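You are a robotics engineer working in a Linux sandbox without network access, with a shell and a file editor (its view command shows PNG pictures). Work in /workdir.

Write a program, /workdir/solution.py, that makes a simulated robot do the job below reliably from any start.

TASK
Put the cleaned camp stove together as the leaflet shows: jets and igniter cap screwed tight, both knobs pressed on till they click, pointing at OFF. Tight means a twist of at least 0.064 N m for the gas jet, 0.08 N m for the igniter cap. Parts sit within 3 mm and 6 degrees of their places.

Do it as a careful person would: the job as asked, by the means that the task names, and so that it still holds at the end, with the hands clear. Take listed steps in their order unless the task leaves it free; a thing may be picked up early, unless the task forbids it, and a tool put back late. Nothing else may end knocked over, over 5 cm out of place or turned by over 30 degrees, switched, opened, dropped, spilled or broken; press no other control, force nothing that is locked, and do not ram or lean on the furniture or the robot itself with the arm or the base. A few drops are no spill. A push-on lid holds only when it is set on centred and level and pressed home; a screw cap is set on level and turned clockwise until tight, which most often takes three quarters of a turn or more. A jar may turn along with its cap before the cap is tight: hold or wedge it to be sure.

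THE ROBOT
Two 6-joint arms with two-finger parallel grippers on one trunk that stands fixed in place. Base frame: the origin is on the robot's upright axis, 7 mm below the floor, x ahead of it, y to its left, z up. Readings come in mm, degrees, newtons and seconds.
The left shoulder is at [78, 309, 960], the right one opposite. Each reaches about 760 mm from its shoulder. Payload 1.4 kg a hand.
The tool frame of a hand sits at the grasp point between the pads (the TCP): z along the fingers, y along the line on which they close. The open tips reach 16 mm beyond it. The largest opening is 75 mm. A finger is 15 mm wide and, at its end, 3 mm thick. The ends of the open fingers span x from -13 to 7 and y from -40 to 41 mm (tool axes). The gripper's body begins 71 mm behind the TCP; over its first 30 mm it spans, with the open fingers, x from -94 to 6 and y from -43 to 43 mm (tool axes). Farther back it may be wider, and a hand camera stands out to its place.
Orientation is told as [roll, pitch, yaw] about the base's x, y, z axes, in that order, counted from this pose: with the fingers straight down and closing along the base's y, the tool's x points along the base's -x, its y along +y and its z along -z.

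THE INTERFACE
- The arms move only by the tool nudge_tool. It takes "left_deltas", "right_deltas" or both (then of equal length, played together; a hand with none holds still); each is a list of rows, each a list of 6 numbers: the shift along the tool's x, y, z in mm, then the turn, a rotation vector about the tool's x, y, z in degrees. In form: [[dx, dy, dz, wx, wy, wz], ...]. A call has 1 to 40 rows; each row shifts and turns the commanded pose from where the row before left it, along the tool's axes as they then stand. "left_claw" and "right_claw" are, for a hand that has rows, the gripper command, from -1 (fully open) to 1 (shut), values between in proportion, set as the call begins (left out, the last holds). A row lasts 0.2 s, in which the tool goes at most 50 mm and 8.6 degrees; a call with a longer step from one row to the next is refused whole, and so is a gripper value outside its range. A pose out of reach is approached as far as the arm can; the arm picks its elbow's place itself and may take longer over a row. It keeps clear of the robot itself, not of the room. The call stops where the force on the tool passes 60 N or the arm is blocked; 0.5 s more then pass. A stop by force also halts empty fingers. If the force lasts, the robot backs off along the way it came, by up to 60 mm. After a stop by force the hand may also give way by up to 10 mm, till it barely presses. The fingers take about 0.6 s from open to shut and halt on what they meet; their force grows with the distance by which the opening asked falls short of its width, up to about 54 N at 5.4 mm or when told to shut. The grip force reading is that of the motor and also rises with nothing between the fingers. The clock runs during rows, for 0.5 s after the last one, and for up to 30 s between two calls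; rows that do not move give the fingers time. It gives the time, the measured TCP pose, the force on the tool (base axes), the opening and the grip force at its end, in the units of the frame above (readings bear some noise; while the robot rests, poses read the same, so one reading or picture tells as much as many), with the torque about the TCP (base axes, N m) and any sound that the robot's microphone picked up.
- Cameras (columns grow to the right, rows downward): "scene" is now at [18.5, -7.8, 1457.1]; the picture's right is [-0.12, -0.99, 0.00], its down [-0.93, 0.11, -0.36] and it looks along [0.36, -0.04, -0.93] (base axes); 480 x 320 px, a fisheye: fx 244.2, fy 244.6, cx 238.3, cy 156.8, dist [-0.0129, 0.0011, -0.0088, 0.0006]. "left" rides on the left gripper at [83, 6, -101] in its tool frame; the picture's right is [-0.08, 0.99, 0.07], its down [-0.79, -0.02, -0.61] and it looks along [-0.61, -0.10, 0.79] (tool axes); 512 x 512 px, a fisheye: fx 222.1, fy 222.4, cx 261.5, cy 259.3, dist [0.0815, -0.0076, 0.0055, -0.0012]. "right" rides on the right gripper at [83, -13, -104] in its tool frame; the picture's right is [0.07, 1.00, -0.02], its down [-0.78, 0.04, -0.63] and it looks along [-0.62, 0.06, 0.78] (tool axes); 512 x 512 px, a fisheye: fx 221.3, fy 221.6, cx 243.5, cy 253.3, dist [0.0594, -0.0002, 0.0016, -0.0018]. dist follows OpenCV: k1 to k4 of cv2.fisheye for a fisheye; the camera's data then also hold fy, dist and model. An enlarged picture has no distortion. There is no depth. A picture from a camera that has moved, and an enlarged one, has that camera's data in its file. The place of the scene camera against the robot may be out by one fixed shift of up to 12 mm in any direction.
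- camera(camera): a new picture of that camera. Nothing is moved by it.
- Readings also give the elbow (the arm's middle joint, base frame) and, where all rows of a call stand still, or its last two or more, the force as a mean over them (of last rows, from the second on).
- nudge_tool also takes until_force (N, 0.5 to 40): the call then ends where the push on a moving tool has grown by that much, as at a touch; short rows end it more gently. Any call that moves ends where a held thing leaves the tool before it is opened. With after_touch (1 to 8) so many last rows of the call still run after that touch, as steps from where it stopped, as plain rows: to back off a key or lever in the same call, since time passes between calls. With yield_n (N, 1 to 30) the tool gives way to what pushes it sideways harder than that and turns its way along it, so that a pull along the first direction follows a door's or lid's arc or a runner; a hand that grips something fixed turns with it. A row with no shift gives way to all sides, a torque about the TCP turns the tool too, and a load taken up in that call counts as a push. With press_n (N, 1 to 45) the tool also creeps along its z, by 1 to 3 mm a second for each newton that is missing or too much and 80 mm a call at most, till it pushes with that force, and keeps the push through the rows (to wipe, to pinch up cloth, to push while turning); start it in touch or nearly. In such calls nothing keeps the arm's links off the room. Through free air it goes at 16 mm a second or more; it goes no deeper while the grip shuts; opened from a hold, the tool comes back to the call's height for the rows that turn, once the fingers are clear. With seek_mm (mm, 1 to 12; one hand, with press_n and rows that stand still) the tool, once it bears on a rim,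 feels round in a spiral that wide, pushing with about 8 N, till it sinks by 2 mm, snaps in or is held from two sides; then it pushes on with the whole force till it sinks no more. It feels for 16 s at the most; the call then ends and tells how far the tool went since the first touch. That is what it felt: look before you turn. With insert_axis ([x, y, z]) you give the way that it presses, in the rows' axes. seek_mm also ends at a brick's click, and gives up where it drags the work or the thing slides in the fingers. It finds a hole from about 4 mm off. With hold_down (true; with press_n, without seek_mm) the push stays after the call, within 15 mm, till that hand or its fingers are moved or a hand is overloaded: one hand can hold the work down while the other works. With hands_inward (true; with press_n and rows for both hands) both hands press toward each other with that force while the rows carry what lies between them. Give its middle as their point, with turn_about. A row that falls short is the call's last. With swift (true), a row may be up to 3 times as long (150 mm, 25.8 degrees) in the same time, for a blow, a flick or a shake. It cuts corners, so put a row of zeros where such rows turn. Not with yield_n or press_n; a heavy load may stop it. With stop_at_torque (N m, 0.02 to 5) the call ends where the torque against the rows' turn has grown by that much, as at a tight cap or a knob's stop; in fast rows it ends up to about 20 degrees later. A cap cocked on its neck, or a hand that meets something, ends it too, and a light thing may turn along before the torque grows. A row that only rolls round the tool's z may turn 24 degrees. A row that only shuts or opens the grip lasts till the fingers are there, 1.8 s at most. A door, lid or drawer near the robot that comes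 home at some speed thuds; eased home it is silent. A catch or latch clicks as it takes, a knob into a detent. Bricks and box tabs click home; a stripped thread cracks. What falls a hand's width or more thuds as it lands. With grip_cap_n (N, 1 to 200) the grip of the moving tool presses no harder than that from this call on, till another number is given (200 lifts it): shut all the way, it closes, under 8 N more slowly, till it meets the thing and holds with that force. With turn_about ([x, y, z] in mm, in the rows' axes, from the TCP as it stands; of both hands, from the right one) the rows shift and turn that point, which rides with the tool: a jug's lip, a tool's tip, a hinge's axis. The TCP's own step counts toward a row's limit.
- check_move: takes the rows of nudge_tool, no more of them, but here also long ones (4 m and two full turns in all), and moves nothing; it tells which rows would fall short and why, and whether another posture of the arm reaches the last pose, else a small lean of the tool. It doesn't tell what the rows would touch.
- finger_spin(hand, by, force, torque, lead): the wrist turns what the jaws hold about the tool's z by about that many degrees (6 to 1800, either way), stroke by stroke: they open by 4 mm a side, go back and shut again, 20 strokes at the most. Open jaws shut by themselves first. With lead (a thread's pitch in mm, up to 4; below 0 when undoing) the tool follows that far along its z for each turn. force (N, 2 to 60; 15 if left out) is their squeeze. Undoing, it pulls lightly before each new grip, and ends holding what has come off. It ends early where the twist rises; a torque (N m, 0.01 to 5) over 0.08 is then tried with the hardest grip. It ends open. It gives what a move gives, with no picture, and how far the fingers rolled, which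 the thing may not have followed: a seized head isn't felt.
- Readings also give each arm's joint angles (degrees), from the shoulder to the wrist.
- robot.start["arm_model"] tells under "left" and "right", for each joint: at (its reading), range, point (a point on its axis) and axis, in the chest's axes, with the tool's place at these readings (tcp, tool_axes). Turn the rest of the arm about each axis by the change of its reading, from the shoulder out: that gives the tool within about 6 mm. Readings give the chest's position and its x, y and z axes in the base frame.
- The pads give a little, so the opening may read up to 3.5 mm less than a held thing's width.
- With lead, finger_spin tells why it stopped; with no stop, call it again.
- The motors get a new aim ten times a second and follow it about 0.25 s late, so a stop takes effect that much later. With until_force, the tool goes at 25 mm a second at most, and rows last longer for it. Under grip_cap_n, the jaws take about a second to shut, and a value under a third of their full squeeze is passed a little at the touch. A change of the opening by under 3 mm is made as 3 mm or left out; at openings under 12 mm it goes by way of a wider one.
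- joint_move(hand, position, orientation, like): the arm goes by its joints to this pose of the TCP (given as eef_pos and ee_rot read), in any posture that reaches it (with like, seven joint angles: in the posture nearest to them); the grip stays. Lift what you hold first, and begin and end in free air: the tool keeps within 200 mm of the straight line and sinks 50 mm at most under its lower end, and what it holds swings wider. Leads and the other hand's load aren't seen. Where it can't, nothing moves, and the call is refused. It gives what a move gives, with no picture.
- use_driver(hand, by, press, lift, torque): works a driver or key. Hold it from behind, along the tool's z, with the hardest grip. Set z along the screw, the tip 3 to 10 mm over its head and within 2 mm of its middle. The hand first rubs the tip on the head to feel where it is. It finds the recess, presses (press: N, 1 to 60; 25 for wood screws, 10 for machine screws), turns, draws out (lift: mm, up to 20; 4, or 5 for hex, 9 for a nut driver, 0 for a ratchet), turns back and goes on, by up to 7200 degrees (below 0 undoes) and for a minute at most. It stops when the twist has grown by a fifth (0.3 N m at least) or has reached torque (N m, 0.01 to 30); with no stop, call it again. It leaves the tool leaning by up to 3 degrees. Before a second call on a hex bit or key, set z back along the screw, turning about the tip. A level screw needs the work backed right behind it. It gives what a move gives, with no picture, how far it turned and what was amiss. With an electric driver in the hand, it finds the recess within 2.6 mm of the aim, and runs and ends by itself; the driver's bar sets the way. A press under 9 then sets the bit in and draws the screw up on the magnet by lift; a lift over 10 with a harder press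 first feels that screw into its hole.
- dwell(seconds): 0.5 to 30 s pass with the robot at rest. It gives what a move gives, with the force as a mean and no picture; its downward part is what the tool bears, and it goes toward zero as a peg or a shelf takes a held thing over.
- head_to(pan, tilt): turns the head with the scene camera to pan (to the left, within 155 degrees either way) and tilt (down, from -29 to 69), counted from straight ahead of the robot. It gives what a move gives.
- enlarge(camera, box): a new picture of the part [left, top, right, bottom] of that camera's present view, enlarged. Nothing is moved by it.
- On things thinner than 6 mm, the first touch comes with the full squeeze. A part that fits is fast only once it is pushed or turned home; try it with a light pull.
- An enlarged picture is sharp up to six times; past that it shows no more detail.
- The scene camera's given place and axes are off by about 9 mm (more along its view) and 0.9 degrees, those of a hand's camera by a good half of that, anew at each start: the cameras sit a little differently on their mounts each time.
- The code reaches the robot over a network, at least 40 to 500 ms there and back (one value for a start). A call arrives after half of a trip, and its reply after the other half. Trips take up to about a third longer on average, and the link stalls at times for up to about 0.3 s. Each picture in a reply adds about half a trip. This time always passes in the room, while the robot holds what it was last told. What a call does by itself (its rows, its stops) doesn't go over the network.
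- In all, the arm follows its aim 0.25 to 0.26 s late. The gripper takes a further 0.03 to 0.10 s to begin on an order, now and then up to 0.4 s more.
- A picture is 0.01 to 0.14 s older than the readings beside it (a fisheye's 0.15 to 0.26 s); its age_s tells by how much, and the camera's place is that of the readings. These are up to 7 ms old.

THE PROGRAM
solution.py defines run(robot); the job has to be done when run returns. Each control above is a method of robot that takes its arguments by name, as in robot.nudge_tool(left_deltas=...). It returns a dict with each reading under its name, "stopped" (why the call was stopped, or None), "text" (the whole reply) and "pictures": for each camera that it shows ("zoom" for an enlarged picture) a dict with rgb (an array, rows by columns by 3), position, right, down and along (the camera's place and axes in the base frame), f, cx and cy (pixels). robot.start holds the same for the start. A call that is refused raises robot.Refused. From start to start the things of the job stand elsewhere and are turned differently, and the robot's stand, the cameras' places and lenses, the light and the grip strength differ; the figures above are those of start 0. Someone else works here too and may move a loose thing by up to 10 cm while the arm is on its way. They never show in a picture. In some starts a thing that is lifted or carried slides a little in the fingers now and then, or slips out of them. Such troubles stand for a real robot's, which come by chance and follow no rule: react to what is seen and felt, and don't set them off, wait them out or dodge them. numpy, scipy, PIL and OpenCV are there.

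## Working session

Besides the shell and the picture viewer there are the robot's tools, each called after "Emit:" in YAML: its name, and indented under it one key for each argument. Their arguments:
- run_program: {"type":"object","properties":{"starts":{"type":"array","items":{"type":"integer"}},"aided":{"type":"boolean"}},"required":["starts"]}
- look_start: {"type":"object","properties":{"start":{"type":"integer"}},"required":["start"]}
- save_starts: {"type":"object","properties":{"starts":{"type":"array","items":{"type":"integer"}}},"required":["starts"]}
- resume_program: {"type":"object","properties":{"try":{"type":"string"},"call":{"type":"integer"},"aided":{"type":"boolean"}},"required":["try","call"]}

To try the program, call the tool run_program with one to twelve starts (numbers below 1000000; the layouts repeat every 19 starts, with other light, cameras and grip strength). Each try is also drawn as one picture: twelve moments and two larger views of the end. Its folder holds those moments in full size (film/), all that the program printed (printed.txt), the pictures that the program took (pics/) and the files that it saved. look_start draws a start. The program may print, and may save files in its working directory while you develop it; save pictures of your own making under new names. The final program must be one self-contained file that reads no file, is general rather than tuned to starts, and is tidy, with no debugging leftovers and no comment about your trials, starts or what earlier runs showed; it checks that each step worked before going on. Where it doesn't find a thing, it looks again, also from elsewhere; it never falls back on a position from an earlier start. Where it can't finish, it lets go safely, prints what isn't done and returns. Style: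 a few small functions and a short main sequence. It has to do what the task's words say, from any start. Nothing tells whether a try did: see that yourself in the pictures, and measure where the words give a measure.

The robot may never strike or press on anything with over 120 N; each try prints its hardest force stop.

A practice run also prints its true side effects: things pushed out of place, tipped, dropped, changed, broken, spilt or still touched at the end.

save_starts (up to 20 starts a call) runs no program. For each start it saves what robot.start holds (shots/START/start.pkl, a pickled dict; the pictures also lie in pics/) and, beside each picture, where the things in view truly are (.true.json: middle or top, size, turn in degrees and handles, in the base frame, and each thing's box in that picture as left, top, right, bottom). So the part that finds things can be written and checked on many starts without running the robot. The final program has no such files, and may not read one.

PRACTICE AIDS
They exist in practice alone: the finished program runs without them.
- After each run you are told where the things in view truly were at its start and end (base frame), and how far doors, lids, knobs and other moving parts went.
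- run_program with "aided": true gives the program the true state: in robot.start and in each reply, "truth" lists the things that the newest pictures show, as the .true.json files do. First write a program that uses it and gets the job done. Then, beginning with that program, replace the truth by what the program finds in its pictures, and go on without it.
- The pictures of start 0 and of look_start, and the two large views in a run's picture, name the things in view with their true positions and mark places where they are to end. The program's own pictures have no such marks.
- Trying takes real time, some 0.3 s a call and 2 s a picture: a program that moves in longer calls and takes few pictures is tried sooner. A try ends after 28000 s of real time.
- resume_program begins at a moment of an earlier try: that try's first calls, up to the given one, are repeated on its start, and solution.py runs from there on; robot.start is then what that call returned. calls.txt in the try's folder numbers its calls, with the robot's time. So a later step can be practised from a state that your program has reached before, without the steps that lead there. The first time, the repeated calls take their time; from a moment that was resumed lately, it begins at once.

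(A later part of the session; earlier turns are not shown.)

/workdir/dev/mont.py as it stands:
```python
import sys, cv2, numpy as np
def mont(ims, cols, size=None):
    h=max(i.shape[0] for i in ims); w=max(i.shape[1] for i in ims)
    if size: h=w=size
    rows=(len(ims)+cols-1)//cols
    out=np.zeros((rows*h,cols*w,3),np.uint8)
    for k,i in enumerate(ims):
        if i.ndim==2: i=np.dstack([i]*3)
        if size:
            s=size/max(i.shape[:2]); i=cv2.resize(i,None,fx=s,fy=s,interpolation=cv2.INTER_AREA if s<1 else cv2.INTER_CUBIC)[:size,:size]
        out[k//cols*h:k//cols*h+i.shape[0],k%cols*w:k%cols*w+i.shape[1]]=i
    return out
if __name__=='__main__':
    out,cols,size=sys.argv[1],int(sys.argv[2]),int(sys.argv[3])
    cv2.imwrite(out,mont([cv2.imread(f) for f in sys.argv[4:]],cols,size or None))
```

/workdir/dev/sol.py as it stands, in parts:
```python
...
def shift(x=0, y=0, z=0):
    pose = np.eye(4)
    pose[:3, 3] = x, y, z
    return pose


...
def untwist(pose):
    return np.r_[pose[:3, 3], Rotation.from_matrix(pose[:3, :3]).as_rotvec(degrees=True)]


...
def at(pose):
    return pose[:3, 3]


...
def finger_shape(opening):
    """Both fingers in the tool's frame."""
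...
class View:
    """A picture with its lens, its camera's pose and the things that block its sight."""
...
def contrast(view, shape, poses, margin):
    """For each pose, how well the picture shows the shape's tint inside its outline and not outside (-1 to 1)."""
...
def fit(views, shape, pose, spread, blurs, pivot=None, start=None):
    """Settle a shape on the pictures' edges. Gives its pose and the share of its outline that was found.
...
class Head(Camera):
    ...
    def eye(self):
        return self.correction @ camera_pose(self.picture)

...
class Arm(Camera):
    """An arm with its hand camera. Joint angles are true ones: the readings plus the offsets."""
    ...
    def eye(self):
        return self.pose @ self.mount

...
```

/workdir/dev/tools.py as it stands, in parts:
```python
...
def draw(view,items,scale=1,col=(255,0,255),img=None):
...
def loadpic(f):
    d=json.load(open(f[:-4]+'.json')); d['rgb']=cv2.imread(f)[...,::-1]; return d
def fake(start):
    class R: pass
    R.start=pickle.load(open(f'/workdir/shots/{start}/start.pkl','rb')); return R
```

```bash
cd /workdir && cat src/c_vision.py src/d_arm.py
```

```text
# ------------------------------------------------------------------ vision

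class View:
    """A picture with its lens, its camera's pose and the things that block its sight."""

    def __init__(self, picture, pose, blockers=()):
        self.pose, self.blockers = pose, list(blockers)
        self.focal = np.float32([picture["f"], picture.get("fy", picture["f"])])
        self.centre = np.float32([picture["cx"], picture["cy"]])
        self.fisheye = picture.get("model") == "fisheye"
        self.warp = np.float32([*picture["dist"][::-1], 1]) if self.fisheye else None
        self.rgb = cv2.GaussianBlur(np.float32(picture["rgb"]), (0, 0), 0.6 if self.fisheye else 0.9)

    def lens(self, local):
        """The pixels of points in the camera's frame."""
        if not self.fisheye:
            return local[..., :2] / np.maximum(local[..., 2:], 1) * self.focal + self.centre
        off_axis = np.hypot(local[..., :1], local[..., 1:2]) + 1e-6
        angle = np.arctan2(off_axis, local[..., 2:])
        angle = np.where(angle < 1.08, angle * np.polyval(self.warp, angle ** 2), 9)
        return local[..., :2] / off_axis * angle * self.focal + self.centre

    def project(self, points):
        return self.lens(apply(inv(self.pose), points))

    def covers(self, pixels):
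        rows, columns = self.rgb.shape[:2]
        u, v = pixels[..., 0], pixels[..., 1]
        return (u > 3) & (v > 3) & (u < columns - 4) & (v < rows - 4)

    def blocked(self, points):
        hidden = np.zeros(len(points), bool)
        for shape, pose in self.blockers:
            hidden |= shape.hides(apply(inv(pose), points), apply(inv(pose), at(self.pose)))
        return hidden


def camera_pose(picture):
    pose = shift(*picture["position"])
    pose[:3, :3] = Rotation.from_matrix(np.c_[picture["right"], picture["down"], picture["along"]]).as_matrix()
    return pose


def lookup(image, pixels):
    return cv2.remap(image, np.float32(pixels), None, cv2.INTER_LINEAR, borderMode=cv2.BORDER_REPLICATE)


def contrast(view, shape, poses, margin):
    """For each pose, how well the picture shows the shape's tint inside its outline and not outside (-1 to 1)."""
    eye = apply(inv(poses[len(poses) // 2]), at(view.pose))
    points, ways = shape.outline(eye)
    aside = margin * unit(np.cross(ways, points - eye))
    inward = shape.hides(points + aside, eye, np.inf).astype(int) - shape.hides(points - aside, eye, np.inf)
    rim = np.flatnonzero(inward)
    rim = rim[::1 + len(rim) // 120]
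    points, aside = points[rim], aside[rim] * inward[rim, None]
    free = ~view.blocked(apply(poses[len(poses) // 2], points))
    probes = np.float32(np.r_[(points + aside)[free], (points - aside)[free]])
    if free.sum() < 6:
        return np.zeros(len(poses))
    tint = np.log(view.rgb + 12) @ shape.tint
    scores = []
    for batch in np.array_split(np.float32(inv(view.pose) @ poses), 1 + len(poses) // 2000):
        pixels = view.lens(probes @ batch[:, :3, :3].transpose(0, 2, 1) + batch[:, None, :3, 3])
        inside, outside = np.split(np.where(view.covers(pixels), lookup(tint, pixels), np.nan), 2, axis=1)
        scores.append(np.nan_to_num(np.tanh(inside - outside)).mean(axis=1))
    return np.concatenate(scores)


def sweep(view, shape, pose, reach, step, yaws=(0,), margin=None, count=1):
    """The likeliest poses of a shape within reach of a pose, on the level, as (score, pose)."""
    line = np.arange(-(reach // step), reach // step + 1) * step
    moves = np.array([(x, y, 0) for x in line for y in line])
    found = []
    for yaw in yaws:
        poses = np.tile(about(at(pose), spin(yaw)) @ pose, (len(moves), 1, 1))
        poses[:, :3, 3] += moves
        scores = contrast(view, shape, poses, margin or step)
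        for _ in range(count):
            best = scores.argmax()
            found.append((scores[best], poses[best].copy()))
            scores[norm(moves - moves[best], axis=1) < 20] = -1
    kept = []
    for score, pose in sorted(found, key=lambda item: -item[0]):
        if all(norm(at(pose) - at(other)) >= 20 for _, other in kept):
            kept.append((score, pose))
    return kept[:count]


class Trace:
    """The picture's edges near a shape's outline, found along the outline's normals."""

    def __init__(self, view, shape, pose, blur):
        points, ways = shape.outline(apply(inv(pose), at(view.pose)))
        world, ways = apply(pose, points), ways @ pose[:3, :3].T
        aside = 0.6 * unit(np.cross(ways, world - at(view.pose)))
        seen = view.covers(view.project(world))
        seen[seen] = ~(view.blocked((world + aside)[seen]) | view.blocked((world - aside)[seen]))
        self.view, self.points, world = view, points[seen], world[seen]
        if not seen.any():
            return
        self.pixels = view.project(world)
        self.normals = unit(view.project(world + 0.05 * ways[seen]) - self.pixels)[:, ::-1] * (1, -1)
        per_mm = view.focal[0] / np.median(norm(world - at(view.pose), axis=1))
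        self.blur = max(blur * per_mm, 0.7 if view.fisheye else 1.0)
        self.offsets, self.strengths = self._peaks(int(3 * self.blur) + 3)

    def _peaks(self, reach):
        steps = np.arange(-reach, reach + 1)
        line = self.pixels[:, None] + steps[:, None] * self.normals[:, None]
        along = 1.2 * self.normals[:, None, ::-1] * (1, -1)
        colour = sum(lookup(self.view.rgb, line + k * along) for k in (-1, 0, 1)) / 3
        slope = norm(colour[:, 2:] - colour[:, :-2], axis=2)
        a, b, c = slope[:, :-2], slope[:, 1:-1], slope[:, 2:]
        strength = np.maximum((b > a) * (b >= c) * b / (colour[:, 2:-2].mean(axis=2) + 20) - 0.06, 0)
        offsets = steps[2:-2] + np.clip((a - c) / np.minimum(2 * (a - 2 * b + c), -1e-6), -0.5, 0.5)
        return offsets, strength / (strength + 0.3)

    def match(self, pose, pivot):
        """Each point's way to its edge in blur widths, the trust in it, and its rate with the pose."""
        world = apply(pose, self.points)
        pixels = self.view.project(world)
        gaps = (self.offsets - ((pixels - self.pixels) * self.normals).sum(axis=1, keepdims=True)) / self.blur
        shares = self.strengths * np.exp(-gaps ** 2 / 2)
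        total = shares.sum(axis=1) + 1e-9
        rate = np.stack([((self.view.project(world + 0.01 * axis) - pixels) * self.normals).sum(axis=1)
                         for axis in np.eye(3)], axis=1) / (0.01 * self.blur)
        rate[norm(rate, axis=1) > 1e3] = 0
        return (shares * gaps).sum(axis=1) / total, total / (total + 0.15), \
            np.c_[rate, np.radians(np.cross(world - pivot, rate))]


def fit(views, shape, pose, spread, blurs, pivot=None, start=None):
    """Settle a shape on the pictures' edges. Gives its pose and the share of its outline that was found.

    The pose is expected within the spread (shift, then turn about the pivot); blurs are the search widths in mm.
    """
    pivot = at(pose) if pivot is None else pivot
    stiffness = np.diag(4 / np.square(spread, dtype=float))
    change = np.zeros(6) if start is None else untwist(about(-pivot, start @ inv(pose)))
    for blur in blurs:
        traces = [Trace(view, shape, about(pivot, twist(change)) @ pose, blur) for view in views]
        traces = [trace for trace in traces if len(trace.points)]
        if not traces:
            return pose, 0.0
        for _ in range(5):
            matches = [trace.match(about(pivot, twist(change)) @ pose, pivot + change[:3]) for trace in traces]
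            gap, trust, rate = map(np.concatenate, zip(*matches))
            weighted = rate.T * trust
            change += 1.3 * np.linalg.solve(weighted @ rate + stiffness, weighted @ gap - stiffness @ change)
    return about(pivot, twist(change)) @ pose, trust.sum() / (len(trust) + 5)


def hunt(views, shape, pose, spread, blurs, pivot=None, tries=12):
    """The best of several fits that begin at random places within the spread."""
    pivot = at(pose) if pivot is None else pivot
    starts = [None] + [about(pivot, twist(0.8 * RANDOM.normal(size=6) * spread)) @ pose for _ in range(tries - 1)]
    return max((fit(views, shape, pose, spread, blurs, pivot, start) for start in starts), key=lambda item: item[1])
# --------------------------------------------------------------------- arm

JOINTS = [0, 1, 3, 4, 5, 6]
STRAIGHT_ELBOW = 14.0
FRICTION_LAG = np.array([0.25, 0.7, 0.15, 0.25, 0.3, 0.25])


class Camera:
    """Takes pictures; a subclass tells where the camera truly is and what blocks its sight."""

    def __init__(self, robot, name):
        self.robot, self.name = robot, name
        self.picture = robot.start["pictures"][name]

    def wide_view(self):
        self.picture = self.robot.camera(camera=self.name)["pictures"][self.name]
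        return self.view(self.picture)

    def close_view(self, point, radius):
        """An enlarged picture of what lies within the radius of a point."""
        wide = View(self.picture, self.eye())
        rows, columns = wide.rgb.shape[:2]
        half = np.clip(wide.focal[0] * radius / norm(point - at(wide.pose)), 36, 150)
        u, v = np.clip(wide.project(point), half, (columns - half, rows - half))
        box = [int(edge) for edge in (u - half, v - half, u + half, v + half)]
        return self.view(self.robot.enlarge(camera=self.name, box=box)["pictures"]["zoom"])


class Head(Camera):
    """The scene camera."""

    def __init__(self, robot):
        super().__init__(robot, "scene")
        self.correction = np.eye(4)

    def eye(self):
        return self.correction @ camera_pose(self.picture)

    def view(self, picture):
        return View(picture, self.correction @ camera_pose(picture))

    def face(self, pan, tilt):
        self.robot.head_to(pan=pan, tilt=tilt)
        return self.wide_view()


class Arm(Camera):
    """An arm with its hand camera. Joint angles are true ones: the readings plus the offsets."""

    def __init__(self, robot, name):
        super().__init__(robot, name)
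        self.reply = robot.start
        model = robot.start["arm_model"][name]
        chest = shift(*robot.start["chest position"])
        self.zero = np.array(model["at"])[JOINTS]
        self.low, self.high = np.array(model["range"])[JOINTS].T
        self.low[2] = STRAIGHT_ELBOW + 4
        self.pivots = apply(chest, model["point"])[JOINTS]
        self.axes = unit(np.array(model["axis"])[JOINTS])
        self.rest = chest @ shift(*model["tcp"])
        self.rest[:3, :3] = Rotation.from_matrix(np.transpose(model["tool_axes"])).as_matrix()
        self.offsets = self.lead = np.zeros(6)
        self.read = self.sent = self.zero
        self.told_mount = self.seen_mount = self.mount = inv(self.told_pose()) @ camera_pose(self.picture)

    def reading(self, name):
        return np.array(self.reply[f"{self.name}_{name}"])

    def told_pose(self):
        turn = Rotation.from_euler("xyz", self.reading("ee_rot"), degrees=True).as_rotvec(degrees=True)
        return twist([*self.reading("eef_pos"), *turn]) @ FINGERS_DOWN

    def chain(self, angles):
        """The tool's pose and its rates of shift and turn with each joint, per radian."""
        pose, pivots, axes = np.eye(4), [], []
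        for pivot, axis, angle in zip(self.pivots, self.axes, np.radians(angles - self.zero)):
            pivots.append(apply(pose, pivot))
            axes.append(pose[:3, :3] @ axis)
            link = np.eye(4)
            link[:3, :3] = cv2.Rodrigues(axis * angle)[0]
            link[:3, 3] = pivot - link[:3, :3] @ pivot
            pose = pose @ link
        pose = pose @ self.rest
        return pose, np.c_[np.cross(axes, at(pose) - pivots), axes].T

    def forward(self, angles):
        return self.chain(angles)[0]

    def solve(self, goal, angles=(0, 40, 80, 50, 90, 0), margin=1.0):
        """The joint angles that come nearest to a pose, and by how much they miss it."""
        angles = np.array(angles, float)
        for _ in range(25):
            pose, rates = self.chain(angles)
            rates[3:] *= 200
            miss = np.r_[at(goal) - at(pose), 200 * cv2.Rodrigues(goal[:3, :3] @ pose[:3, :3].T)[0].ravel()]
            step = np.degrees(np.linalg.solve(rates.T @ rates + 30 * np.eye(6), rates.T @ miss))
            step *= 20 / max(20, np.abs(step).max())
            before = angles
            angles = np.clip(angles + step, self.low + self.offsets + margin, self.high + self.offsets - margin)
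            if np.abs(angles - before).max() < 0.003:
                break
        return angles, norm(miss)

    def note(self, told):
        self.read = self.solve(told, self.reading("joint angles")[JOINTS], margin=-20)[0]

    @property
    def angles(self):
        return self.read + self.offsets

    @property
    def aim(self):
        return self.sent + self.offsets - self.lead

    @property
    def pose(self):
        return self.forward(self.angles)

    @property
    def opening(self):
        return float(self.reading("opening"))

    def eye(self):
        return self.pose @ self.mount

    def view(self, picture):
        self.note(camera_pose(picture) @ inv(self.told_mount))
        return View(picture, self.eye(), [(finger_shape(self.opening), self.pose)])

    def follow(self, path, rest=0, opening=None, **options):
        """Go through joint angles, one row each, and rest for some rows. Gives why it stopped, if it did."""
        rows = []
        for angles in path:
            self.lead = np.clip(self.lead + 5 * (angles - self.aim), -FRICTION_LAG, FRICTION_LAG)
            before, self.sent = self.sent, angles - self.offsets + self.lead
            rows += self._rows(before, self.sent)
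        rows += [[0.0] * 6] * rest
        if opening is not None:
            options[f"{self.name}_claw"] = float(np.clip(1 - opening / 37.5, -1, 1))
        for first in range(0, len(rows), 40):
            self.reply = self.robot.nudge_tool(**{f"{self.name}_deltas": rows[first:first + 40]}, **options)
            self.note(self.told_pose())
            if self.reply["stopped"] or "short" in self.reply["text"]:
                reason = self.reply["stopped"] or "out of reach"
                self.halt()
                return reason
        return None

    def _rows(self, start, end):
        row = untwist(inv(self.forward(start)) @ self.forward(end))
        if norm(row[:3]) < 49 and norm(row[3:]) < 8.5:
            return [row.tolist()]
        return self._rows(start, (start + end) / 2) + self._rows((start + end) / 2, end)

    def halt(self):
        """Command the arm to where it is, so that its command is known again."""
        self.sent, self.lead = self.read, np.zeros(6)
        self.reply = self.robot.joint_move(hand=self.name, position=self.reading("eef_pos").tolist(),
                                           orientation=self.reading("ee_rot").tolist(),
                                           like=self.reading("joint angles").tolist())
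        self.note(self.told_pose())

    def route(self, goals, step=40.0, turn=8.0, angles=None):
        """Joint angles along straight lines through poses, a step of so many mm or degrees apart."""
        angles = self.aim if angles is None else angles
        path, pose = [], self.forward(angles)
        for goal in goals:
            motion = untwist(about(-at(pose), goal @ inv(pose)))
            count = int(max(norm(motion[:3]) / step, norm(motion[3:]) / turn)) + 1
            for share in np.arange(1, count + 1) / count:
                angles = self.solve(about(at(pose), twist(share * motion)) @ pose, angles)[0]
                path.append(angles)
            pose = goal
        return path

    def move(self, *goals, step=40.0, turn=8.0, **options):
        return self.follow(self.route(goals, step, turn), **options)

    def park(self):
        self.move(hand_pose(self.pivots[0] * (0, 1.6, 0) + (270, 0, 960), 0, 0))

    def heading(self, point):
        return bearing(point - self.pivots[0])

    def span(self, point):
        return norm((point - self.pivots[0])[:2])


def hand_pose(point, yaw, lean):
    """The tool's pose with the lowest edge of its fingertips at a point, leaning away from its camera."""
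    turn = spin(yaw) @ twist([0, 0, 0, 0, -lean, 0]) @ FINGERS_DOWN
    middle, lowest = apply(turn, (0.3 + lean / 11, 0, 16)), apply(turn, (7, 0, 16))
    return shift(*(point - np.r_[middle[:2], lowest[2]])) @ turn
```

```bash
cd /workdir && cat src/e_survey.py dev/x_dev.py dev/x_id.py dev/tools.py dev/build.py
```

```text
# ------------------------------------------- finding the stove, calibrating

BENCH = np.array([560.0, 0.0, 800.0])
LOOKS = [  # bearing beside the stove, distance short of it, height over it, yaw towards it, added lean
    (0, 110, 150, 0, 0), (14, 70, 120, -45, 0), (6, 40, 70, -25, 15), (0, 20, 50, 0, 10),
    (-6, 40, 70, 25, 15), (-14, 70, 120, 45, 0), (0, 190, 60, 0, 0),
]


def find_stove(head):
    """The stove's pose by the scene camera, from its green control panel."""
    view = head.close_view(BENCH, 420)
    middle = shift(0, -PANEL_Y)
    _, panel = sweep(view, PANEL, shift(*BENCH) @ middle, 330, 12, range(0, 180, 6))[0]
    _, panel = sweep(view, PANEL, panel, 16, 3, range(-6, 7))[0]
    view = head.close_view(apply(panel, (0, PANEL_Y, 0)), 250)
    fits = [hunt([view], STOVE, pose, (15, 15, 15, 1, 1, 2), (12, 8, 5, 3, 2, 1), tries=4)
            for pose in (panel, panel @ inv(middle) @ spin(180) @ middle)]
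    stove, score = max(fits, key=lambda item: item[1])
    upright = about(at(view.pose), twist([0, 0, 0, *np.degrees(np.cross(stove[:3, 2], (0, 0, 1)))]))
    head.correction = upright @ head.correction
    return upright @ stove, score


def adjust(arms, sightings, stove):
    """Set the joint offsets and camera tilts that best explain the sightings. Gives the stove's true pose."""
    def misfit(x):
        for arm, own in zip(arms, x[4:].reshape(-1, 9)):
            arm.offsets, arm.mount = own[:6], twist([0, 0, 0, *own[6:]]) @ arm.seen_mount
        pose = stove @ shift(*x[:3]) @ spin(x[3])
        gaps = [untwist(inv(arm.forward(read + arm.offsets) @ arm.mount) @ pose @ inv(seen))
                for arm, read, seen in sightings]
        return np.r_[np.ravel(gaps / np.repeat((0.8, 0.15), 3)), x / np.r_[12, 12, 12, 0.5, ([3] * 6 + [0.4] * 3) * 2]]

    best = least_squares(misfit, np.zeros(22), loss="soft_l1", f_scale=2).x
    misfit(best)
    return stove @ shift(*best[:3]) @ spin(best[3])


def lookout(arm, middle, aside, short, height, yaw, more_lean):
    """A pose within reach from which the hand camera has the stove's middle in front of the fingers."""
    heading = arm.heading(middle) + aside
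    for span in np.arange(arm.span(middle) - short, 200, -15):
        point = apply(shift(*arm.pivots[0, :2]) @ spin(heading), (span, 0, middle[2] + height))
        lean = bearing((height + 110, norm((middle - point)[:2]) + 100)) - 33 + more_lean
        pose = hand_pose(point, heading + yaw, min(lean, 40))
        if arm.solve(pose, margin=20)[1] < 1:
            break
    return pose


def calibrate(arms, stove):
    """Learn each camera's place from its fingers, and each arm's joint offsets from views of the stove."""
    sightings, first_guess = [], stove
    for arm in arms:
        finger_views = []
        for look in LOOKS:
            arm.move(lookout(arm, apply(stove, (0, -30, 0)), *look), opening=75, rest=1)
            view = arm.wide_view()
            seen, score = hunt([view], STOVE, stove, (14, 14, 14, 3, 3, 3), (12, 8, 5, 3, 2, 1, 0.5), at(view.pose))
            if score > 0.53:
                sightings.append((arm, arm.read, inv(view.pose) @ seen))
                stove = adjust(arms, sightings, first_guess)
            if look[-1] == 0:
                view = arm.close_view(apply(arm.pose, (0, 0, -15)), 70)
                view.pose, view.blockers = arm.told_mount, []
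                finger_views.append(view)
        fingers, _ = hunt(finger_views, finger_shape(arm.opening), np.eye(4), (4, 4, 4, 0.4, 0.4, 0.4),
                          (6, 4, 2, 1, 0.5, 0.2), at(arm.told_mount))
        arm.seen_mount = inv(fingers) @ arm.told_mount
        stove = adjust(arms, sightings, first_guess)
        arm.park()
    return stove
# ---- development harness
import pickle,sys,os,time,json
np.set_printoptions(precision=2,suppress=True,linewidth=200)
LOGF=open('log.txt','w'); os.makedirs('dbg',exist_ok=True)
def log(*a): print(f'[{DEV.n} t{DEV.t:.0f}]',*a,file=LOGF,flush=True)
class DEV: n=0; t=0; k=0; truth={}; robot=None; depth=0; keep=True
class Spy:
    def __init__(s,robot): s.r=robot; s.start=robot.start; s.Refused=robot.Refused; DEV.robot=s
    def __getattr__(s,name):
        f=getattr(s.r,name)
        def g(**kw):
            try: r=f(**kw)
            except s.Refused as e: log('REFUSED',name,str(e)[:300]); raise
            DEV.n+=1; DEV.t=r.get('time_s',DEV.t)
            if r.get('truth'): DEV.truth=r['truth']
            if name not in('camera','enlarge'):
                extra=[l for l in r['text'].split('\n') if l and not l.startswith(('time_s','left_','right_','chest','head pan','left joints','right joints'))]
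                if extra: log('  TEXT',name,' / '.join(extra)[:400])
            return r
        return g
def true_pose(t):
    n=t['name']; P=shift(t['centre'][0],t['centre'][1],t['foot_top_z'][0])@spin(t['yaw'])
    if n=='camp stove': return P@shift(0,20,50)
    if 'head' in n: return P@shift(-3.5,-3.5,0)
    return P
def truth(name,near=None):
    c=[t for t in DEV.truth if name in t['name']]
    return true_pose(min(c,key=lambda t:0 if near is None else norm(at(true_pose(t))-near))) if c else None
def draw(view,items,col=(255,0,255)):
    img=np.uint8(np.clip(view.rgb,0,255))[...,::-1].copy()
    for shape,pose in items:
        p,w=shape.outline(apply(inv(pose),at(view.pose))); P=apply(pose,p); W=w@pose[:3,:3].T
        ok=view.covers(view.project(P))&~view.blocked(P); P,W=P[ok],W[ok]
        uv=view.project(P); t=unit(view.project(P+.05*W)-uv)*1.0
        for u,d in zip(uv,t): cv2.line(img,tuple(np.round((u-d)*16).astype(int)),tuple(np.round((u+d)*16).astype(int)),col,1,cv2.LINE_AA,4)
    return img
def spied(f):
    def g(views,shape,pose,*a,**k):
        DEV.depth+=1
        try: P,sc=f(views,shape,pose,*a,**k)
        finally: DEV.depth-=1
        if not DEV.depth:
            DEV.k+=1; who=sys._getframe(1).f_code.co_name
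            log(f'  fit#{DEV.k}',who,f'{sc:.2f}',untwist(about(-at(pose),P@inv(pose))))
            for i,v in enumerate(views):
                im=draw(v,[(shape,P)]); cv2.putText(im,f'{DEV.k} c{DEV.n} {who} {sc:.2f}',(4,16),0,.55,(0,255,255),2); cv2.imwrite(f'dbg/{DEV.k:04d}_{i}.jpg',im)
        return P,sc
    return g
fit=spied(fit); hunt=spied(hunt)
def plain(o): return {k:v for k,v in vars(o).items() if isinstance(v,(np.ndarray,float,int,bool,dict)) or v is None}
def dump(objs,**extra): pickle.dump(([plain(o) for o in objs],extra),open(f'state_{DEV.n}.pkl','wb')); log('STATE',DEV.n)
def restore(objs,path):
    d,extra=pickle.load(open(path,'rb')); DEV.n=int(path.split('_')[-1][:-4])
    for o,x in zip(objs,d): vars(o).update(x)
    return extra
def run(robot):
    robot=Spy(robot)
    arms=[Arm(robot,n) for n in('left','right')]
    for a in arms: a.park()
    head=Head(robot); head.face(0,52)
    S0,sc=find_stove(head); T=truth('camp stove'); log('scene',sc,untwist(inv(T)@S0))
    S=calibrate(arms,S0); log('calibrated',untwist(inv(T)@S)); D=[]
    for a in arms: log(a.name,a.offsets,untwist(inv(a.told_mount)@a.mount))
    head.wide_view(); sup=[truth('support',np.array([650,y,750])) for y in(300,-300)]
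    dump(arms+[head],S=S); r=np.random.default_rng(3); SUP=support_shape()
    for a,U in zip(arms,sup):
        for i in range(26):
            shape,P,m=(STOVE,S,apply(S,(0,-30,0))) if i<20 else (SUP,U,at(U)+(0,0,40))
            q=a.solve(lookout(a,m,(x:=r.uniform(-12,12)),r.uniform(-10,190),r.uniform(45,160),-3*x+r.uniform(-20,20),r.uniform(0,15)),a.aim)[0]
            path=a.route([a.forward(q+np.array([1.5,0,0,0,2,2]))])
            a.follow(path+[path[-1],q],rest=2); v=a.wide_view()
            seen,sc=hunt([v],shape,P,(8,8,8,1,1,1),(8,5,3,2,1,.5,.3),at(v.pose),4)
            D.append(dict(arm=a.name,read=a.read,seen=inv(v.pose)@seen,sc=sc,T=T if i<20 else U,i=i,r=a.reply,sent=a.sent))
        a.park()
    pickle.dump(D,open('cal.pkl','wb'))
import sys,pickle,glob,time
sys.path.insert(0,'/workdir/dev')
import build
exec(compile(build.source(),'sol','exec'))
from mont import mont
np.set_printoptions(precision=2,suppress=True,linewidth=180)
def draw(view,items,scale=1,col=(255,0,255),img=None):
    if img is None: img=cv2.resize(np.uint8(np.clip(view.rgb,0,255)),None,fx=scale,fy=scale,interpolation=cv2.INTER_CUBIC)[...,::-1].copy()
    for shape,pose in items:
        p,w=shape.outline(apply(inv(pose),at(view.pose))); P=apply(pose,p); W=w@pose[:3,:3].T
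        ok=view.covers(view.project(P))&~view.blocked(P); P,W=P[ok],W[ok]
        uv=view.project(P); t=unit(view.project(P+.05*W)-uv)*1.0
        for u,d in zip((uv+.5)*scale-.5,t):
            cv2.line(img,tuple(np.round((u-d)*16).astype(int)),tuple(np.round((u+d)*16).astype(int)),col,1,cv2.LINE_AA,4)
    return img
def true_pose(t):
    n=t['name']; P=shift(t['centre'][0],t['centre'][1],t['foot_top_z'][0])@spin(t['yaw'])
    if n=='camp stove': return P@shift(0,20,50)
    if 'head' in n: return P@shift(-3.5,-3.5,0)
    return P
import json
def loadpic(f):
    d=json.load(open(f[:-4]+'.json')); d['rgb']=cv2.imread(f)[...,::-1]; return d
def fake(start):
    class R: pass
    R.start=pickle.load(open(f'/workdir/shots/{start}/start.pkl','rb')); return R
import glob,sys
def source(): return '\n\n'.join(open(f).read() for f in sorted(glob.glob('/workdir/src/*.py')))
if __name__=='__main__':
    s=source(); open('/workdir/dev/sol.py','w').write(s)
    for f in sys.argv[1:]: s+='\n\n'+open(f'/workdir/dev/{f}.py').read()
    open('/workdir/solution.py','w').write(s); compile(s,'solution.py','exec')
```

View /workdir/start0/pics/000_scene.png

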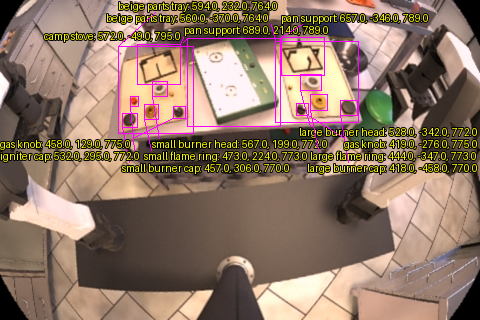

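```bash
cd /workdir && cat dev/t_parts.py dev/t_cal3.py dev/t_fing.py dev/x_scene.py dev/mont.py; ls runs/015_start2 runs/015_start2/dbg | head -80; ls pics | head -50
```

```text
from tools import *
class FakeHead:
    def __init__(s,P): s.P=list(P); s.correction=np.eye(4)
    def close_view(s,*a): p=s.P.pop(0); s.last=View(p,s.correction@camera_pose(p)); return s.last
def level(pose):
    return twist([0,0,0,*np.degrees(np.cross(pose[:3,2],(0,0,1)))])
ims=[]
for f in sorted(glob.glob('/workdir/runs/*/scene.pkl')):
    d=pickle.load(open(f,'rb')); h=FakeHead(d['P']); t=time.time()
    S,sc=find_stove(h); T=true_pose(d['truth'][0])
    print(f,untwist(inv(T)@about(at(h.last.pose),level(S))@S))
    h.correction=T@inv(S); S=T
    for side in(1,-1):
        v=h.close_view(); items=[]
        c=shift(560,apply(S,(0,-20,0))[1]+side*310,S[2,3]+TABLE_Z)
        sc,tray=sweep(v,TRAY,c,90,10,range(-12,13,4))[0]
        sc2,tray=sweep(v,TRAY,tray,12,2,np.arange(-4,4.1,.5),margin=3)[0]
        tray,s3=fit([v],TRAY,tray,(5,5,1,.1,.1,2),(3,2))
        print('tray',round(sc,2),round(sc2,2),round(s3,2),untwist(tray)); items.append((TRAY,tray))
        seen=set()
        for p in leaflet():
            if id(p.shape) in seen: continue
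            seen.add(id(p.shape)); t=time.time(); o=[]
            for sc,P in sweep(v,p.shape,tray@shift(0,0,TRAY_Z-TABLE_Z),172,4,range(0,90,5) if p.period==90 else (0,),margin=2.5,count=3):
                sc2,P=sweep(v,p.shape,P,4,1,range(0,360,10) if p.period==360 else range(-3,4) if p.period else (0,),margin=2)[0]
                P,s3=fit([v],p.shape,P,(3,3,.5,.1,.1,5),(2,1.2,.8))
                tr=min(d['truth'][1:],key=lambda t:norm(at(true_pose(t))-at(P))); e=untwist(inv(true_pose(tr))@P)
                ok=p.kind in tr['name'] and abs(tr['size'][0]-(7 if 'head' in p.kind else 0)-2*p.radius)<3 and norm(e[:2])<8
                o.append(f"{sc:.2f} {sc2:.2f} {s3:.2f} "+(f"OK {norm(e[:2]):.1f} {wrap(e[5],p.period) if p.period else 0:.0f}" if ok else tr['name'][-8:]))
                if ok: items.append((p.shape,P))
            print(f'  {p.kind:12s}{p.radius:5}',' | '.join(o),round(time.time()-t,1))
        ims.append(draw(v,items,1.3))
cv2.imwrite('/tmp/m.png',mont(ims,3))
from tools import *
run='../runs/014_start2'; R=fake(2); arms=[Arm(R,n) for n in('left','right')]
d,ex=pickle.load(open(run+'/state_44.pkl','rb')); S=ex['S']
SG=pickle.load(open('/tmp/sg.pkl','rb')); ims=[]
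for a,x in zip(arms,d):
    vars(a).update(x); sg=[s for n,r,s in SG if n==a.name]
    V=[a.view(loadpic(f)) for f in sorted(glob.glob(f'{run}/pics/*_{a.name}.png'))[1:8]]
    for k in range(3):
      o=[]
      for dd in(-6,-3,0,3,6):
        e=np.eye(3)[k]*dd; t=[]
        for v,s in zip(V,sg):
            c,f=v.centre,v.focal; v.centre,v.focal=c+e[:2],f+e[2]
            t.append(fit([v],STOVE,v.pose@s,(14,14,14,3,3,3),(4,2,1,.3),at(v.pose))[1]); v.centre,v.focal=c,f
        o.append(np.mean(t)*100)
      print(a.name,'uvf'[k],np.array(o))
ims=[draw(V[i],[(STOVE,V[i].pose@sg[i])],2)[:640] for i in(0,3,4,6)]
cv2.imwrite('/tmp/m.png',mont(ims,2))
from tools import *
D,F=pickle.load(open('../runs/011_start11/id.pkl','rb'))
d,ex=pickle.load(open('../runs/010_start11/state_88.pkl','rb')); M=d[1]['told_mount']; ims=[]
for o,vv in F:
    v=View.__new__(View); vars(v).update(vv); v.pose=M
    for do in(-1,0,1,2):
        P,sc=hunt([v],finger_shape(o+do),np.eye(4),(4,4,4,.3,.3,.3),(3,2,1,.5,.2),at(M),tries=6); print(o,do,round(sc,3),untwist(P))
        if do==0: ims.append(draw(v,[(finger_shape(o),P)],1.3))
cv2.imwrite('/tmp/m.png',mont(ims,3))
import pickle
def run(robot):
    arms=[Arm(robot,n) for n in('left','right')]
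    for a,s in zip(arms,(1,-1)):
        if abs(at(a.pose)[1])<380: a.move(hand_pose(np.array([250,s*480,990]),0,0))
    head=Head(robot); head.face(0,52); P=[]
    head.view=lambda p:P.append(p)
    head.close_view(BENCH,420)
    truth=robot.camera(camera='scene')['truth']
    st=np.array([t for t in truth if t['name']=='camp stove'][0]['centre'])
    head.close_view(st,250)
    for s in(1,-1): head.close_view(np.array([560,st[1]+s*310,760]),260)
    pickle.dump(dict(P=P,truth=truth,wide=head.picture),open('scene.pkl','wb'))
import sys, cv2, numpy as np
def mont(ims, cols, size=None):
    h=max(i.shape[0] for i in ims); w=max(i.shape[1] for i in ims)
    if size: h=w=size
    rows=(len(ims)+cols-1)//cols
    out=np.zeros((rows*h,cols*w,3),np.uint8)
    for k,i in enumerate(ims):
        if i.ndim==2: i=np.dstack([i]*3)
        if size:
            s=size/max(i.shape[:2]); i=cv2.resize(i,None,fx=s,fy=s,interpolation=cv2.INTER_AREA if s<1 else cv2.INTER_CUBIC)[:size,:size]
        out[k//cols*h:k//cols*h+i.shape[0],k%cols*w:k%cols*w+i.shape[1]]=i
    return out
if __name__=='__main__':
    out,cols,size=sys.argv[1],int(sys.argv[2]),int(sys.argv[3])
    cv2.imwrite(out,mont([cv2.imread(f) for f in sys.argv[4:]],cols,size or None))
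runs/015_start2:
cal.pkl
calls.txt
dbg
film
film.png
log.txt
pics
printed.txt
solution.py
state_45.pkl

runs/015_start2/dbg:
0001_0.jpg
0002_0.jpg
0003_0.jpg
0004_0.jpg
0005_0.jpg
0006_0.jpg
0007_0.jpg
0008_0.jpg
0009_0.jpg
0010_0.jpg
0010_1.jpg
0010_2.jpg
0010_3.jpg
0011_0.jpg
0012_0.jpg
0013_0.jpg
0014_0.jpg
0015_0.jpg
0016_0.jpg
0017_0.jpg
0018_0.jpg
0018_1.jpg
0018_2.jpg
0018_3.jpg
0019_0.jpg
0020_0.jpg
0021_0.jpg
0022_0.jpg
0023_0.jpg
0024_0.jpg
0025_0.jpg
0026_0.jpg
0027_0.jpg
0028_0.jpg
0029_0.jpg
0030_0.jpg
0031_0.jpg
0032_0.jpg
0033_0.jpg
0034_0.jpg
0035_0.jpg
0036_0.jpg
0037_0.jpg
0038_0.jpg
0039_0.jpg
0040_0.jpg
0041_0.jpg
0042_0.jpg
0043_0.jpg
0044_0.jpg
0045_0.jpg
0046_0.jpg
0047_0.jpg
0048_0.jpg
0049_0.jpg
0050_0.jpg
0051_0.jpg
0052_0.jpg
0053_0.jpg
0054_0.jpg
0055_0.jpg
0056_0.jpg
0057_0.jpg
0058_0.jpg
0059_0.jpg
0060_0.jpg
0061_0.jpg
```

```bash
cd /workdir && python3 dev/mont.py /tmp/m.png 4 400 runs/015_start2/dbg/0010_*.jpg runs/015_start2/dbg/0018_*.jpg; head -40 runs/015_start2/log.txt; ls runs/015_start2/pics | head -50
```

```text
[6 t4]   fit#1 find_stove 0.21 [-24.05  -0.64  31.44   3.09   0.95  -1.86]
[6 t4]   fit#2 find_stove 0.66 [-12.37   0.74  10.11   0.2   -1.73   1.18]
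[6 t4] scene 0.6643780802668976 [-9.68  5.88 -1.33  0.    0.    0.18]
[8 t10]   fit#3 calibrate 0.62 [-2.28  8.49  3.49 -0.49 -0.14  2.37]
[11 t14]   fit#4 calibrate 0.66 [-0.08 -1.1  -1.24  0.2  -0.08  0.29]
[14 t19]   fit#5 calibrate 0.61 [-4.09 -3.26 -0.14 -0.47  0.24 -0.21]
[16 t22]   fit#6 calibrate 0.64 [ 0.58  0.75  2.03 -0.17 -0.06 -0.06]
[18 t26]   fit#7 calibrate 0.66 [-0.32  2.26  1.07 -0.01  0.13  0.06]
[20 t30]   fit#8 calibrate 0.64 [ 1.9   0.76  1.15 -0.08 -0.25 -0.17]
[23 t34]   fit#9 calibrate 0.59 [ 3.07 -2.72  0.58  0.06  0.1  -0.13]
[24 t34]   fit#10 calibrate 0.41 [-4.26  1.12  0.19  0.88 -1.29  0.18]
[27 t45]   fit#11 calibrate 0.58 [16.83  5.7  35.42  1.77 -5.07 -2.5 ]
[30 t50]   fit#12 calibrate 0.60 [-0.79 -1.21  1.07 -0.42 -0.05 -0.2 ]
[33 t55]   fit#13 calibrate 0.62 [ 8.28 -8.26  2.59 -0.35 -0.41 -0.62]
[35 t59]   fit#14 calibrate 0.62 [ 6.62 -6.05  0.22 -0.12 -0.41 -0.3 ]
[37 t64]   fit#15 calibrate 0.57 [ 5.02 -3.96  0.68 -0.01 -0.23 -0.17]
[39 t68]   fit#16 calibrate 0.60 [ 0.75 -1.75  1.91 -0.37  0.16  0.16]
[42 t73]   fit#17 calibrate 0.60 [-8.51  4.68  3.42  0.02  0.24  0.09]
[43 t73]   fit#18 calibrate 0.27 [-10.16  -4.1    7.45   1.46  -0.72  -1.17]
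[44 t81] calibrated [17.37 10.33  2.57  0.    0.   -1.86]
[44 t81] left [ 1.5   0.23 -1.05  1.42 -0.34 -3.28] [-1.93 -3.65 -2.39 -0.19  0.06 -0.33]
[44 t81] right [-1.62  1.8  -0.83  4.39 -0.92 -3.37] [  6.57  -2.3  -11.69   0.26  -0.46   1.15]
[45 t81] STATE 45
[47 t86]   fit#19 run 0.62 [ 1.36  2.26 -0.96  0.08 -0.08  0.04]
[49 t89]   fit#20 run 0.63 [ 0.78  1.33  0.53 -0.04 -0.07  0.03]
[51 t92]   fit#21 run 0.64 [ 1.08  1.84  1.09 -0.18  0.04  0.01]
[53 t96]   fit#22 run 0.60 [-0.37  2.49 -0.36 -0.15 -0.05  0.16]
[55 t99]   fit#23 run 0.64 [ 3.27 -0.45 -0.28 -0.08  0.07  0.17]
[57 t103]   fit#24 run 0.61 [-0.27  1.6  -0.54 -0.16 -0.05 -0.  ]
[59 t107]   fit#25 run 0.63 [ 1.26  1.8  -1.14 -0.1  -0.11  0.03]
[61 t110]   fit#26 run 0.63 [-0.85  2.56 -0.61  0.15 -0.03  0.04]
[63 t113]   fit#27 run 0.61 [ 0.04  1.87 -0.44 -0.03 -0.05  0.12]
[65 t116]   fit#28 run 0.58 [ 2.96  0.23 -0.54 -0.21 -0.04  0.17]
[67 t119]   fit#29 run 0.62 [ 0.19  1.65  0.01 -0.12  0.03  0.01]
[69 t122]   fit#30 run 0.65 [ 1.19  1.72  0.03 -0.05 -0.11  0.07]
[71 t125]   fit#31 run 0.65 [ 1.31  2.53  0.82  0.07 -0.01  0.16]
[73 t128]   fit#32 run 0.66 [2.79 1.17 1.11 0.04 0.01 0.2 ]
[75 t132]   fit#33 run 0.62 [-0.07  1.97 -1.1  -0.07  0.08  0.04]
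[77 t135]   fit#34 run 0.64 [ 0.84  1.35  1.11 -0.32 -0.01  0.08]
[79 t139]   fit#35 run 0.64 [ 1.38  2.28  0.41 -0.06  0.11  0.07]
000_left.json
000_left.png
000_right.json
000_right.png
000_scene.json
000_scene.png
004_scene.json
004_scene.png
005_zoom.json
005_zoom.png
006_zoom.json
006_zoom.png
009_left.json
009_left.png
010_zoom.json
010_zoom.png
012_left.json
012_left.png
013_zoom.json
013_zoom.png
016_left.json
016_left.png
019_left.json
019_left.png
021_left.json
021_left.png
024_left.json
024_left.png
025_zoom.json
025_zoom.png
027_left.json
027_left.png
028_zoom.json
028_zoom.png
033_right.json
033_right.png
034_zoom.json
034_zoom.png
037_right.json
037_right.png
038_zoom.json
038_zoom.png
041_right.json
041_right.png
043_right.json
043_right.png
046_right.json
046_right.png
048_right.json
048_right.png
```

View /tmp/m.png

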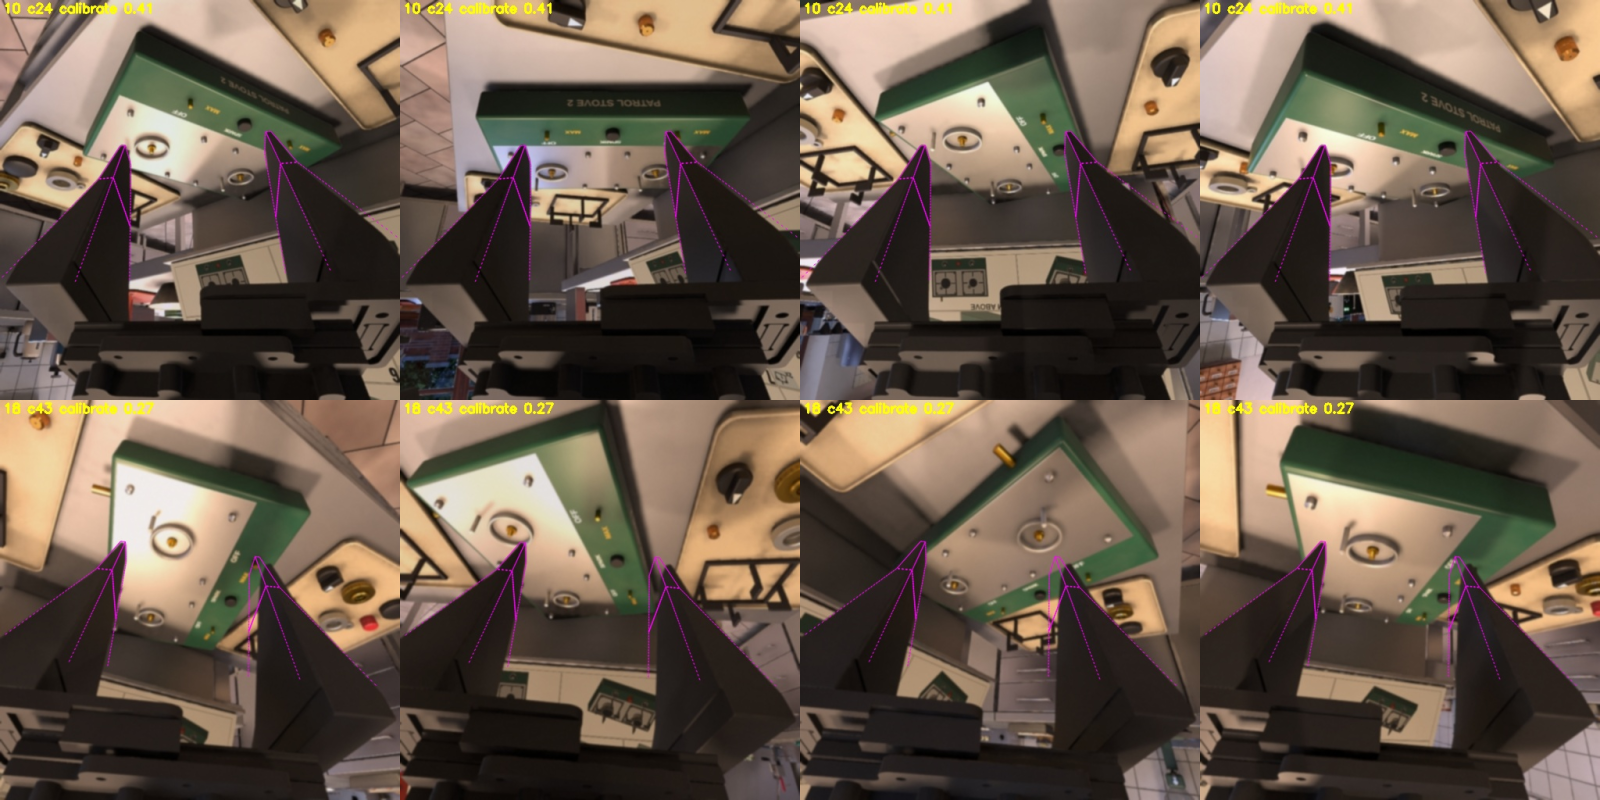

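```bash
cd /workdir/dev && cat > t_fing.py <<'E'
from tools import *
ims=[]
for s in(2,7,11):
    run=f'../runs/015_start{s}'; R=fake(s); arms=[Arm(R,n) for n in('left','right')]
    Z=sorted(glob.glob(run+'/pics/*_zoom.png'))[2:10]
    for a,zs in zip(arms,(Z[:4],Z[4:])):
        P=[loadpic(f) for f in zs]; p=dict(P[0]); p['rgb']=np.max([q['rgb'] for q in P],axis=0)
        v=View(p,a.told_mount); F=finger_shape(75); t=time.time()
        g=np.arange(-14,14.1,1.5); poses=np.array([shift(*m) for m in product(g,g,g)])
        sc=contrast(v,F,poses,1.5); P0=poses[sc.argmax()]
        P1,s1=fit([v],F,np.eye(4),(4,4,4,.3,.3,.3),(2,1,.5,.2),at(a.told_mount),P0)
        P2,s2=fit([View(q,a.told_mount) for q in P],F,np.eye(4),(4,4,4,.1,.1,.1),(2,1,.5,.2),at(a.told_mount),P0)
        print(s,a.name,round(sc.max(),2),at(P0),round(s1,2),untwist(P1),round(s2,2),untwist(P2),round(time.time()-t,1),[q['f'] for q in P][:2],[q['cx'] for q in P][:2])
        ims.append(draw(v,[(F,P1)],1.3))
cv2.imwrite('/tmp/m.png',mont(ims,3))
E
python3 t_fing.py; cat ../runs/015_start2/pics/034_zoom.json; cat ../runs/015_start2/pics/033_right.json
```

```text
2 left 0.86 [-5.  1.  1.] 0.47 [-4.13  0.94 -0.44 -0.05 -0.01 -0.15] 0.45 [-4.17  0.97 -0.39 -0.02  0.01 -0.06] 0.1 [352.9, 352.9] [226.7, 226.7]
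2 right 0.88 [-5.  -2.  -3.5] 0.42 [-5.01 -1.59 -4.62  0.12 -0.12  0.17] 0.4 [-4.83 -1.71 -4.5   0.03 -0.03  0.06] 0.1 [327.2, 327.2] [251.3, 251.3]
7 left 0.85 [-2.  -0.5 -3.5] 0.45 [-0.73 -0.47 -5.35  0.46  0.28 -0.21] 0.45 [-0.84 -0.2  -4.84  0.32  0.26 -0.19] 0.1 [358.3, 358.3] [246.3, 246.3]
7 right 0.85 [ 2.5 -5.  -5. ] 0.46 [ 4.24 -4.64 -6.19 -0.22  0.04  0.24] 0.44 [ 4.23 -4.67 -6.17 -0.21  0.03  0.16] 0.1 [346.3, 346.3] [281.9, 281.9]
11 left 0.87 [-6.5  1.   2.5] 0.48 [-5.    1.37  0.36  0.09 -0.25 -0.04] 0.46 [-4.69  1.4   0.65  0.07 -0.12 -0.05] 0.1 [333.7, 333.7] [282.1, 282.1]
11 right 0.84 [-2.  -5.  -0.5] 0.4 [-1.29 -4.62 -1.47  0.19 -0.01  0.16] 0.43 [-1.03 -5.01 -1.54  0.09  0.02  0.01] 0.1 [342.7, 340.8] [266.5, 267.8]
{"position": [381.5, -173.4, 1029.4], "right": [-0.5205, 0.8514, -0.0645], "down": [0.5116, 0.3715, 0.7747], "along": [0.6836, 0.3703, -0.6289], "f": 327.2, "cx": 251.3, "cy": 218.0, "age_s": 0.215}{"position": [381.5, -173.4, 1029.4], "right": [-0.5205, 0.8514, -0.0645], "down": [0.5115, 0.3715, 0.7747], "along": [0.6836, 0.3703, -0.6289], "f": 223.0, "cx": 254.1, "cy": 240.7, "fy": 223.3, "dist": [0.0714, -0.0092, 0.0066, -0.0023], "model": "fisheye", "age_s": 0.212}
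```

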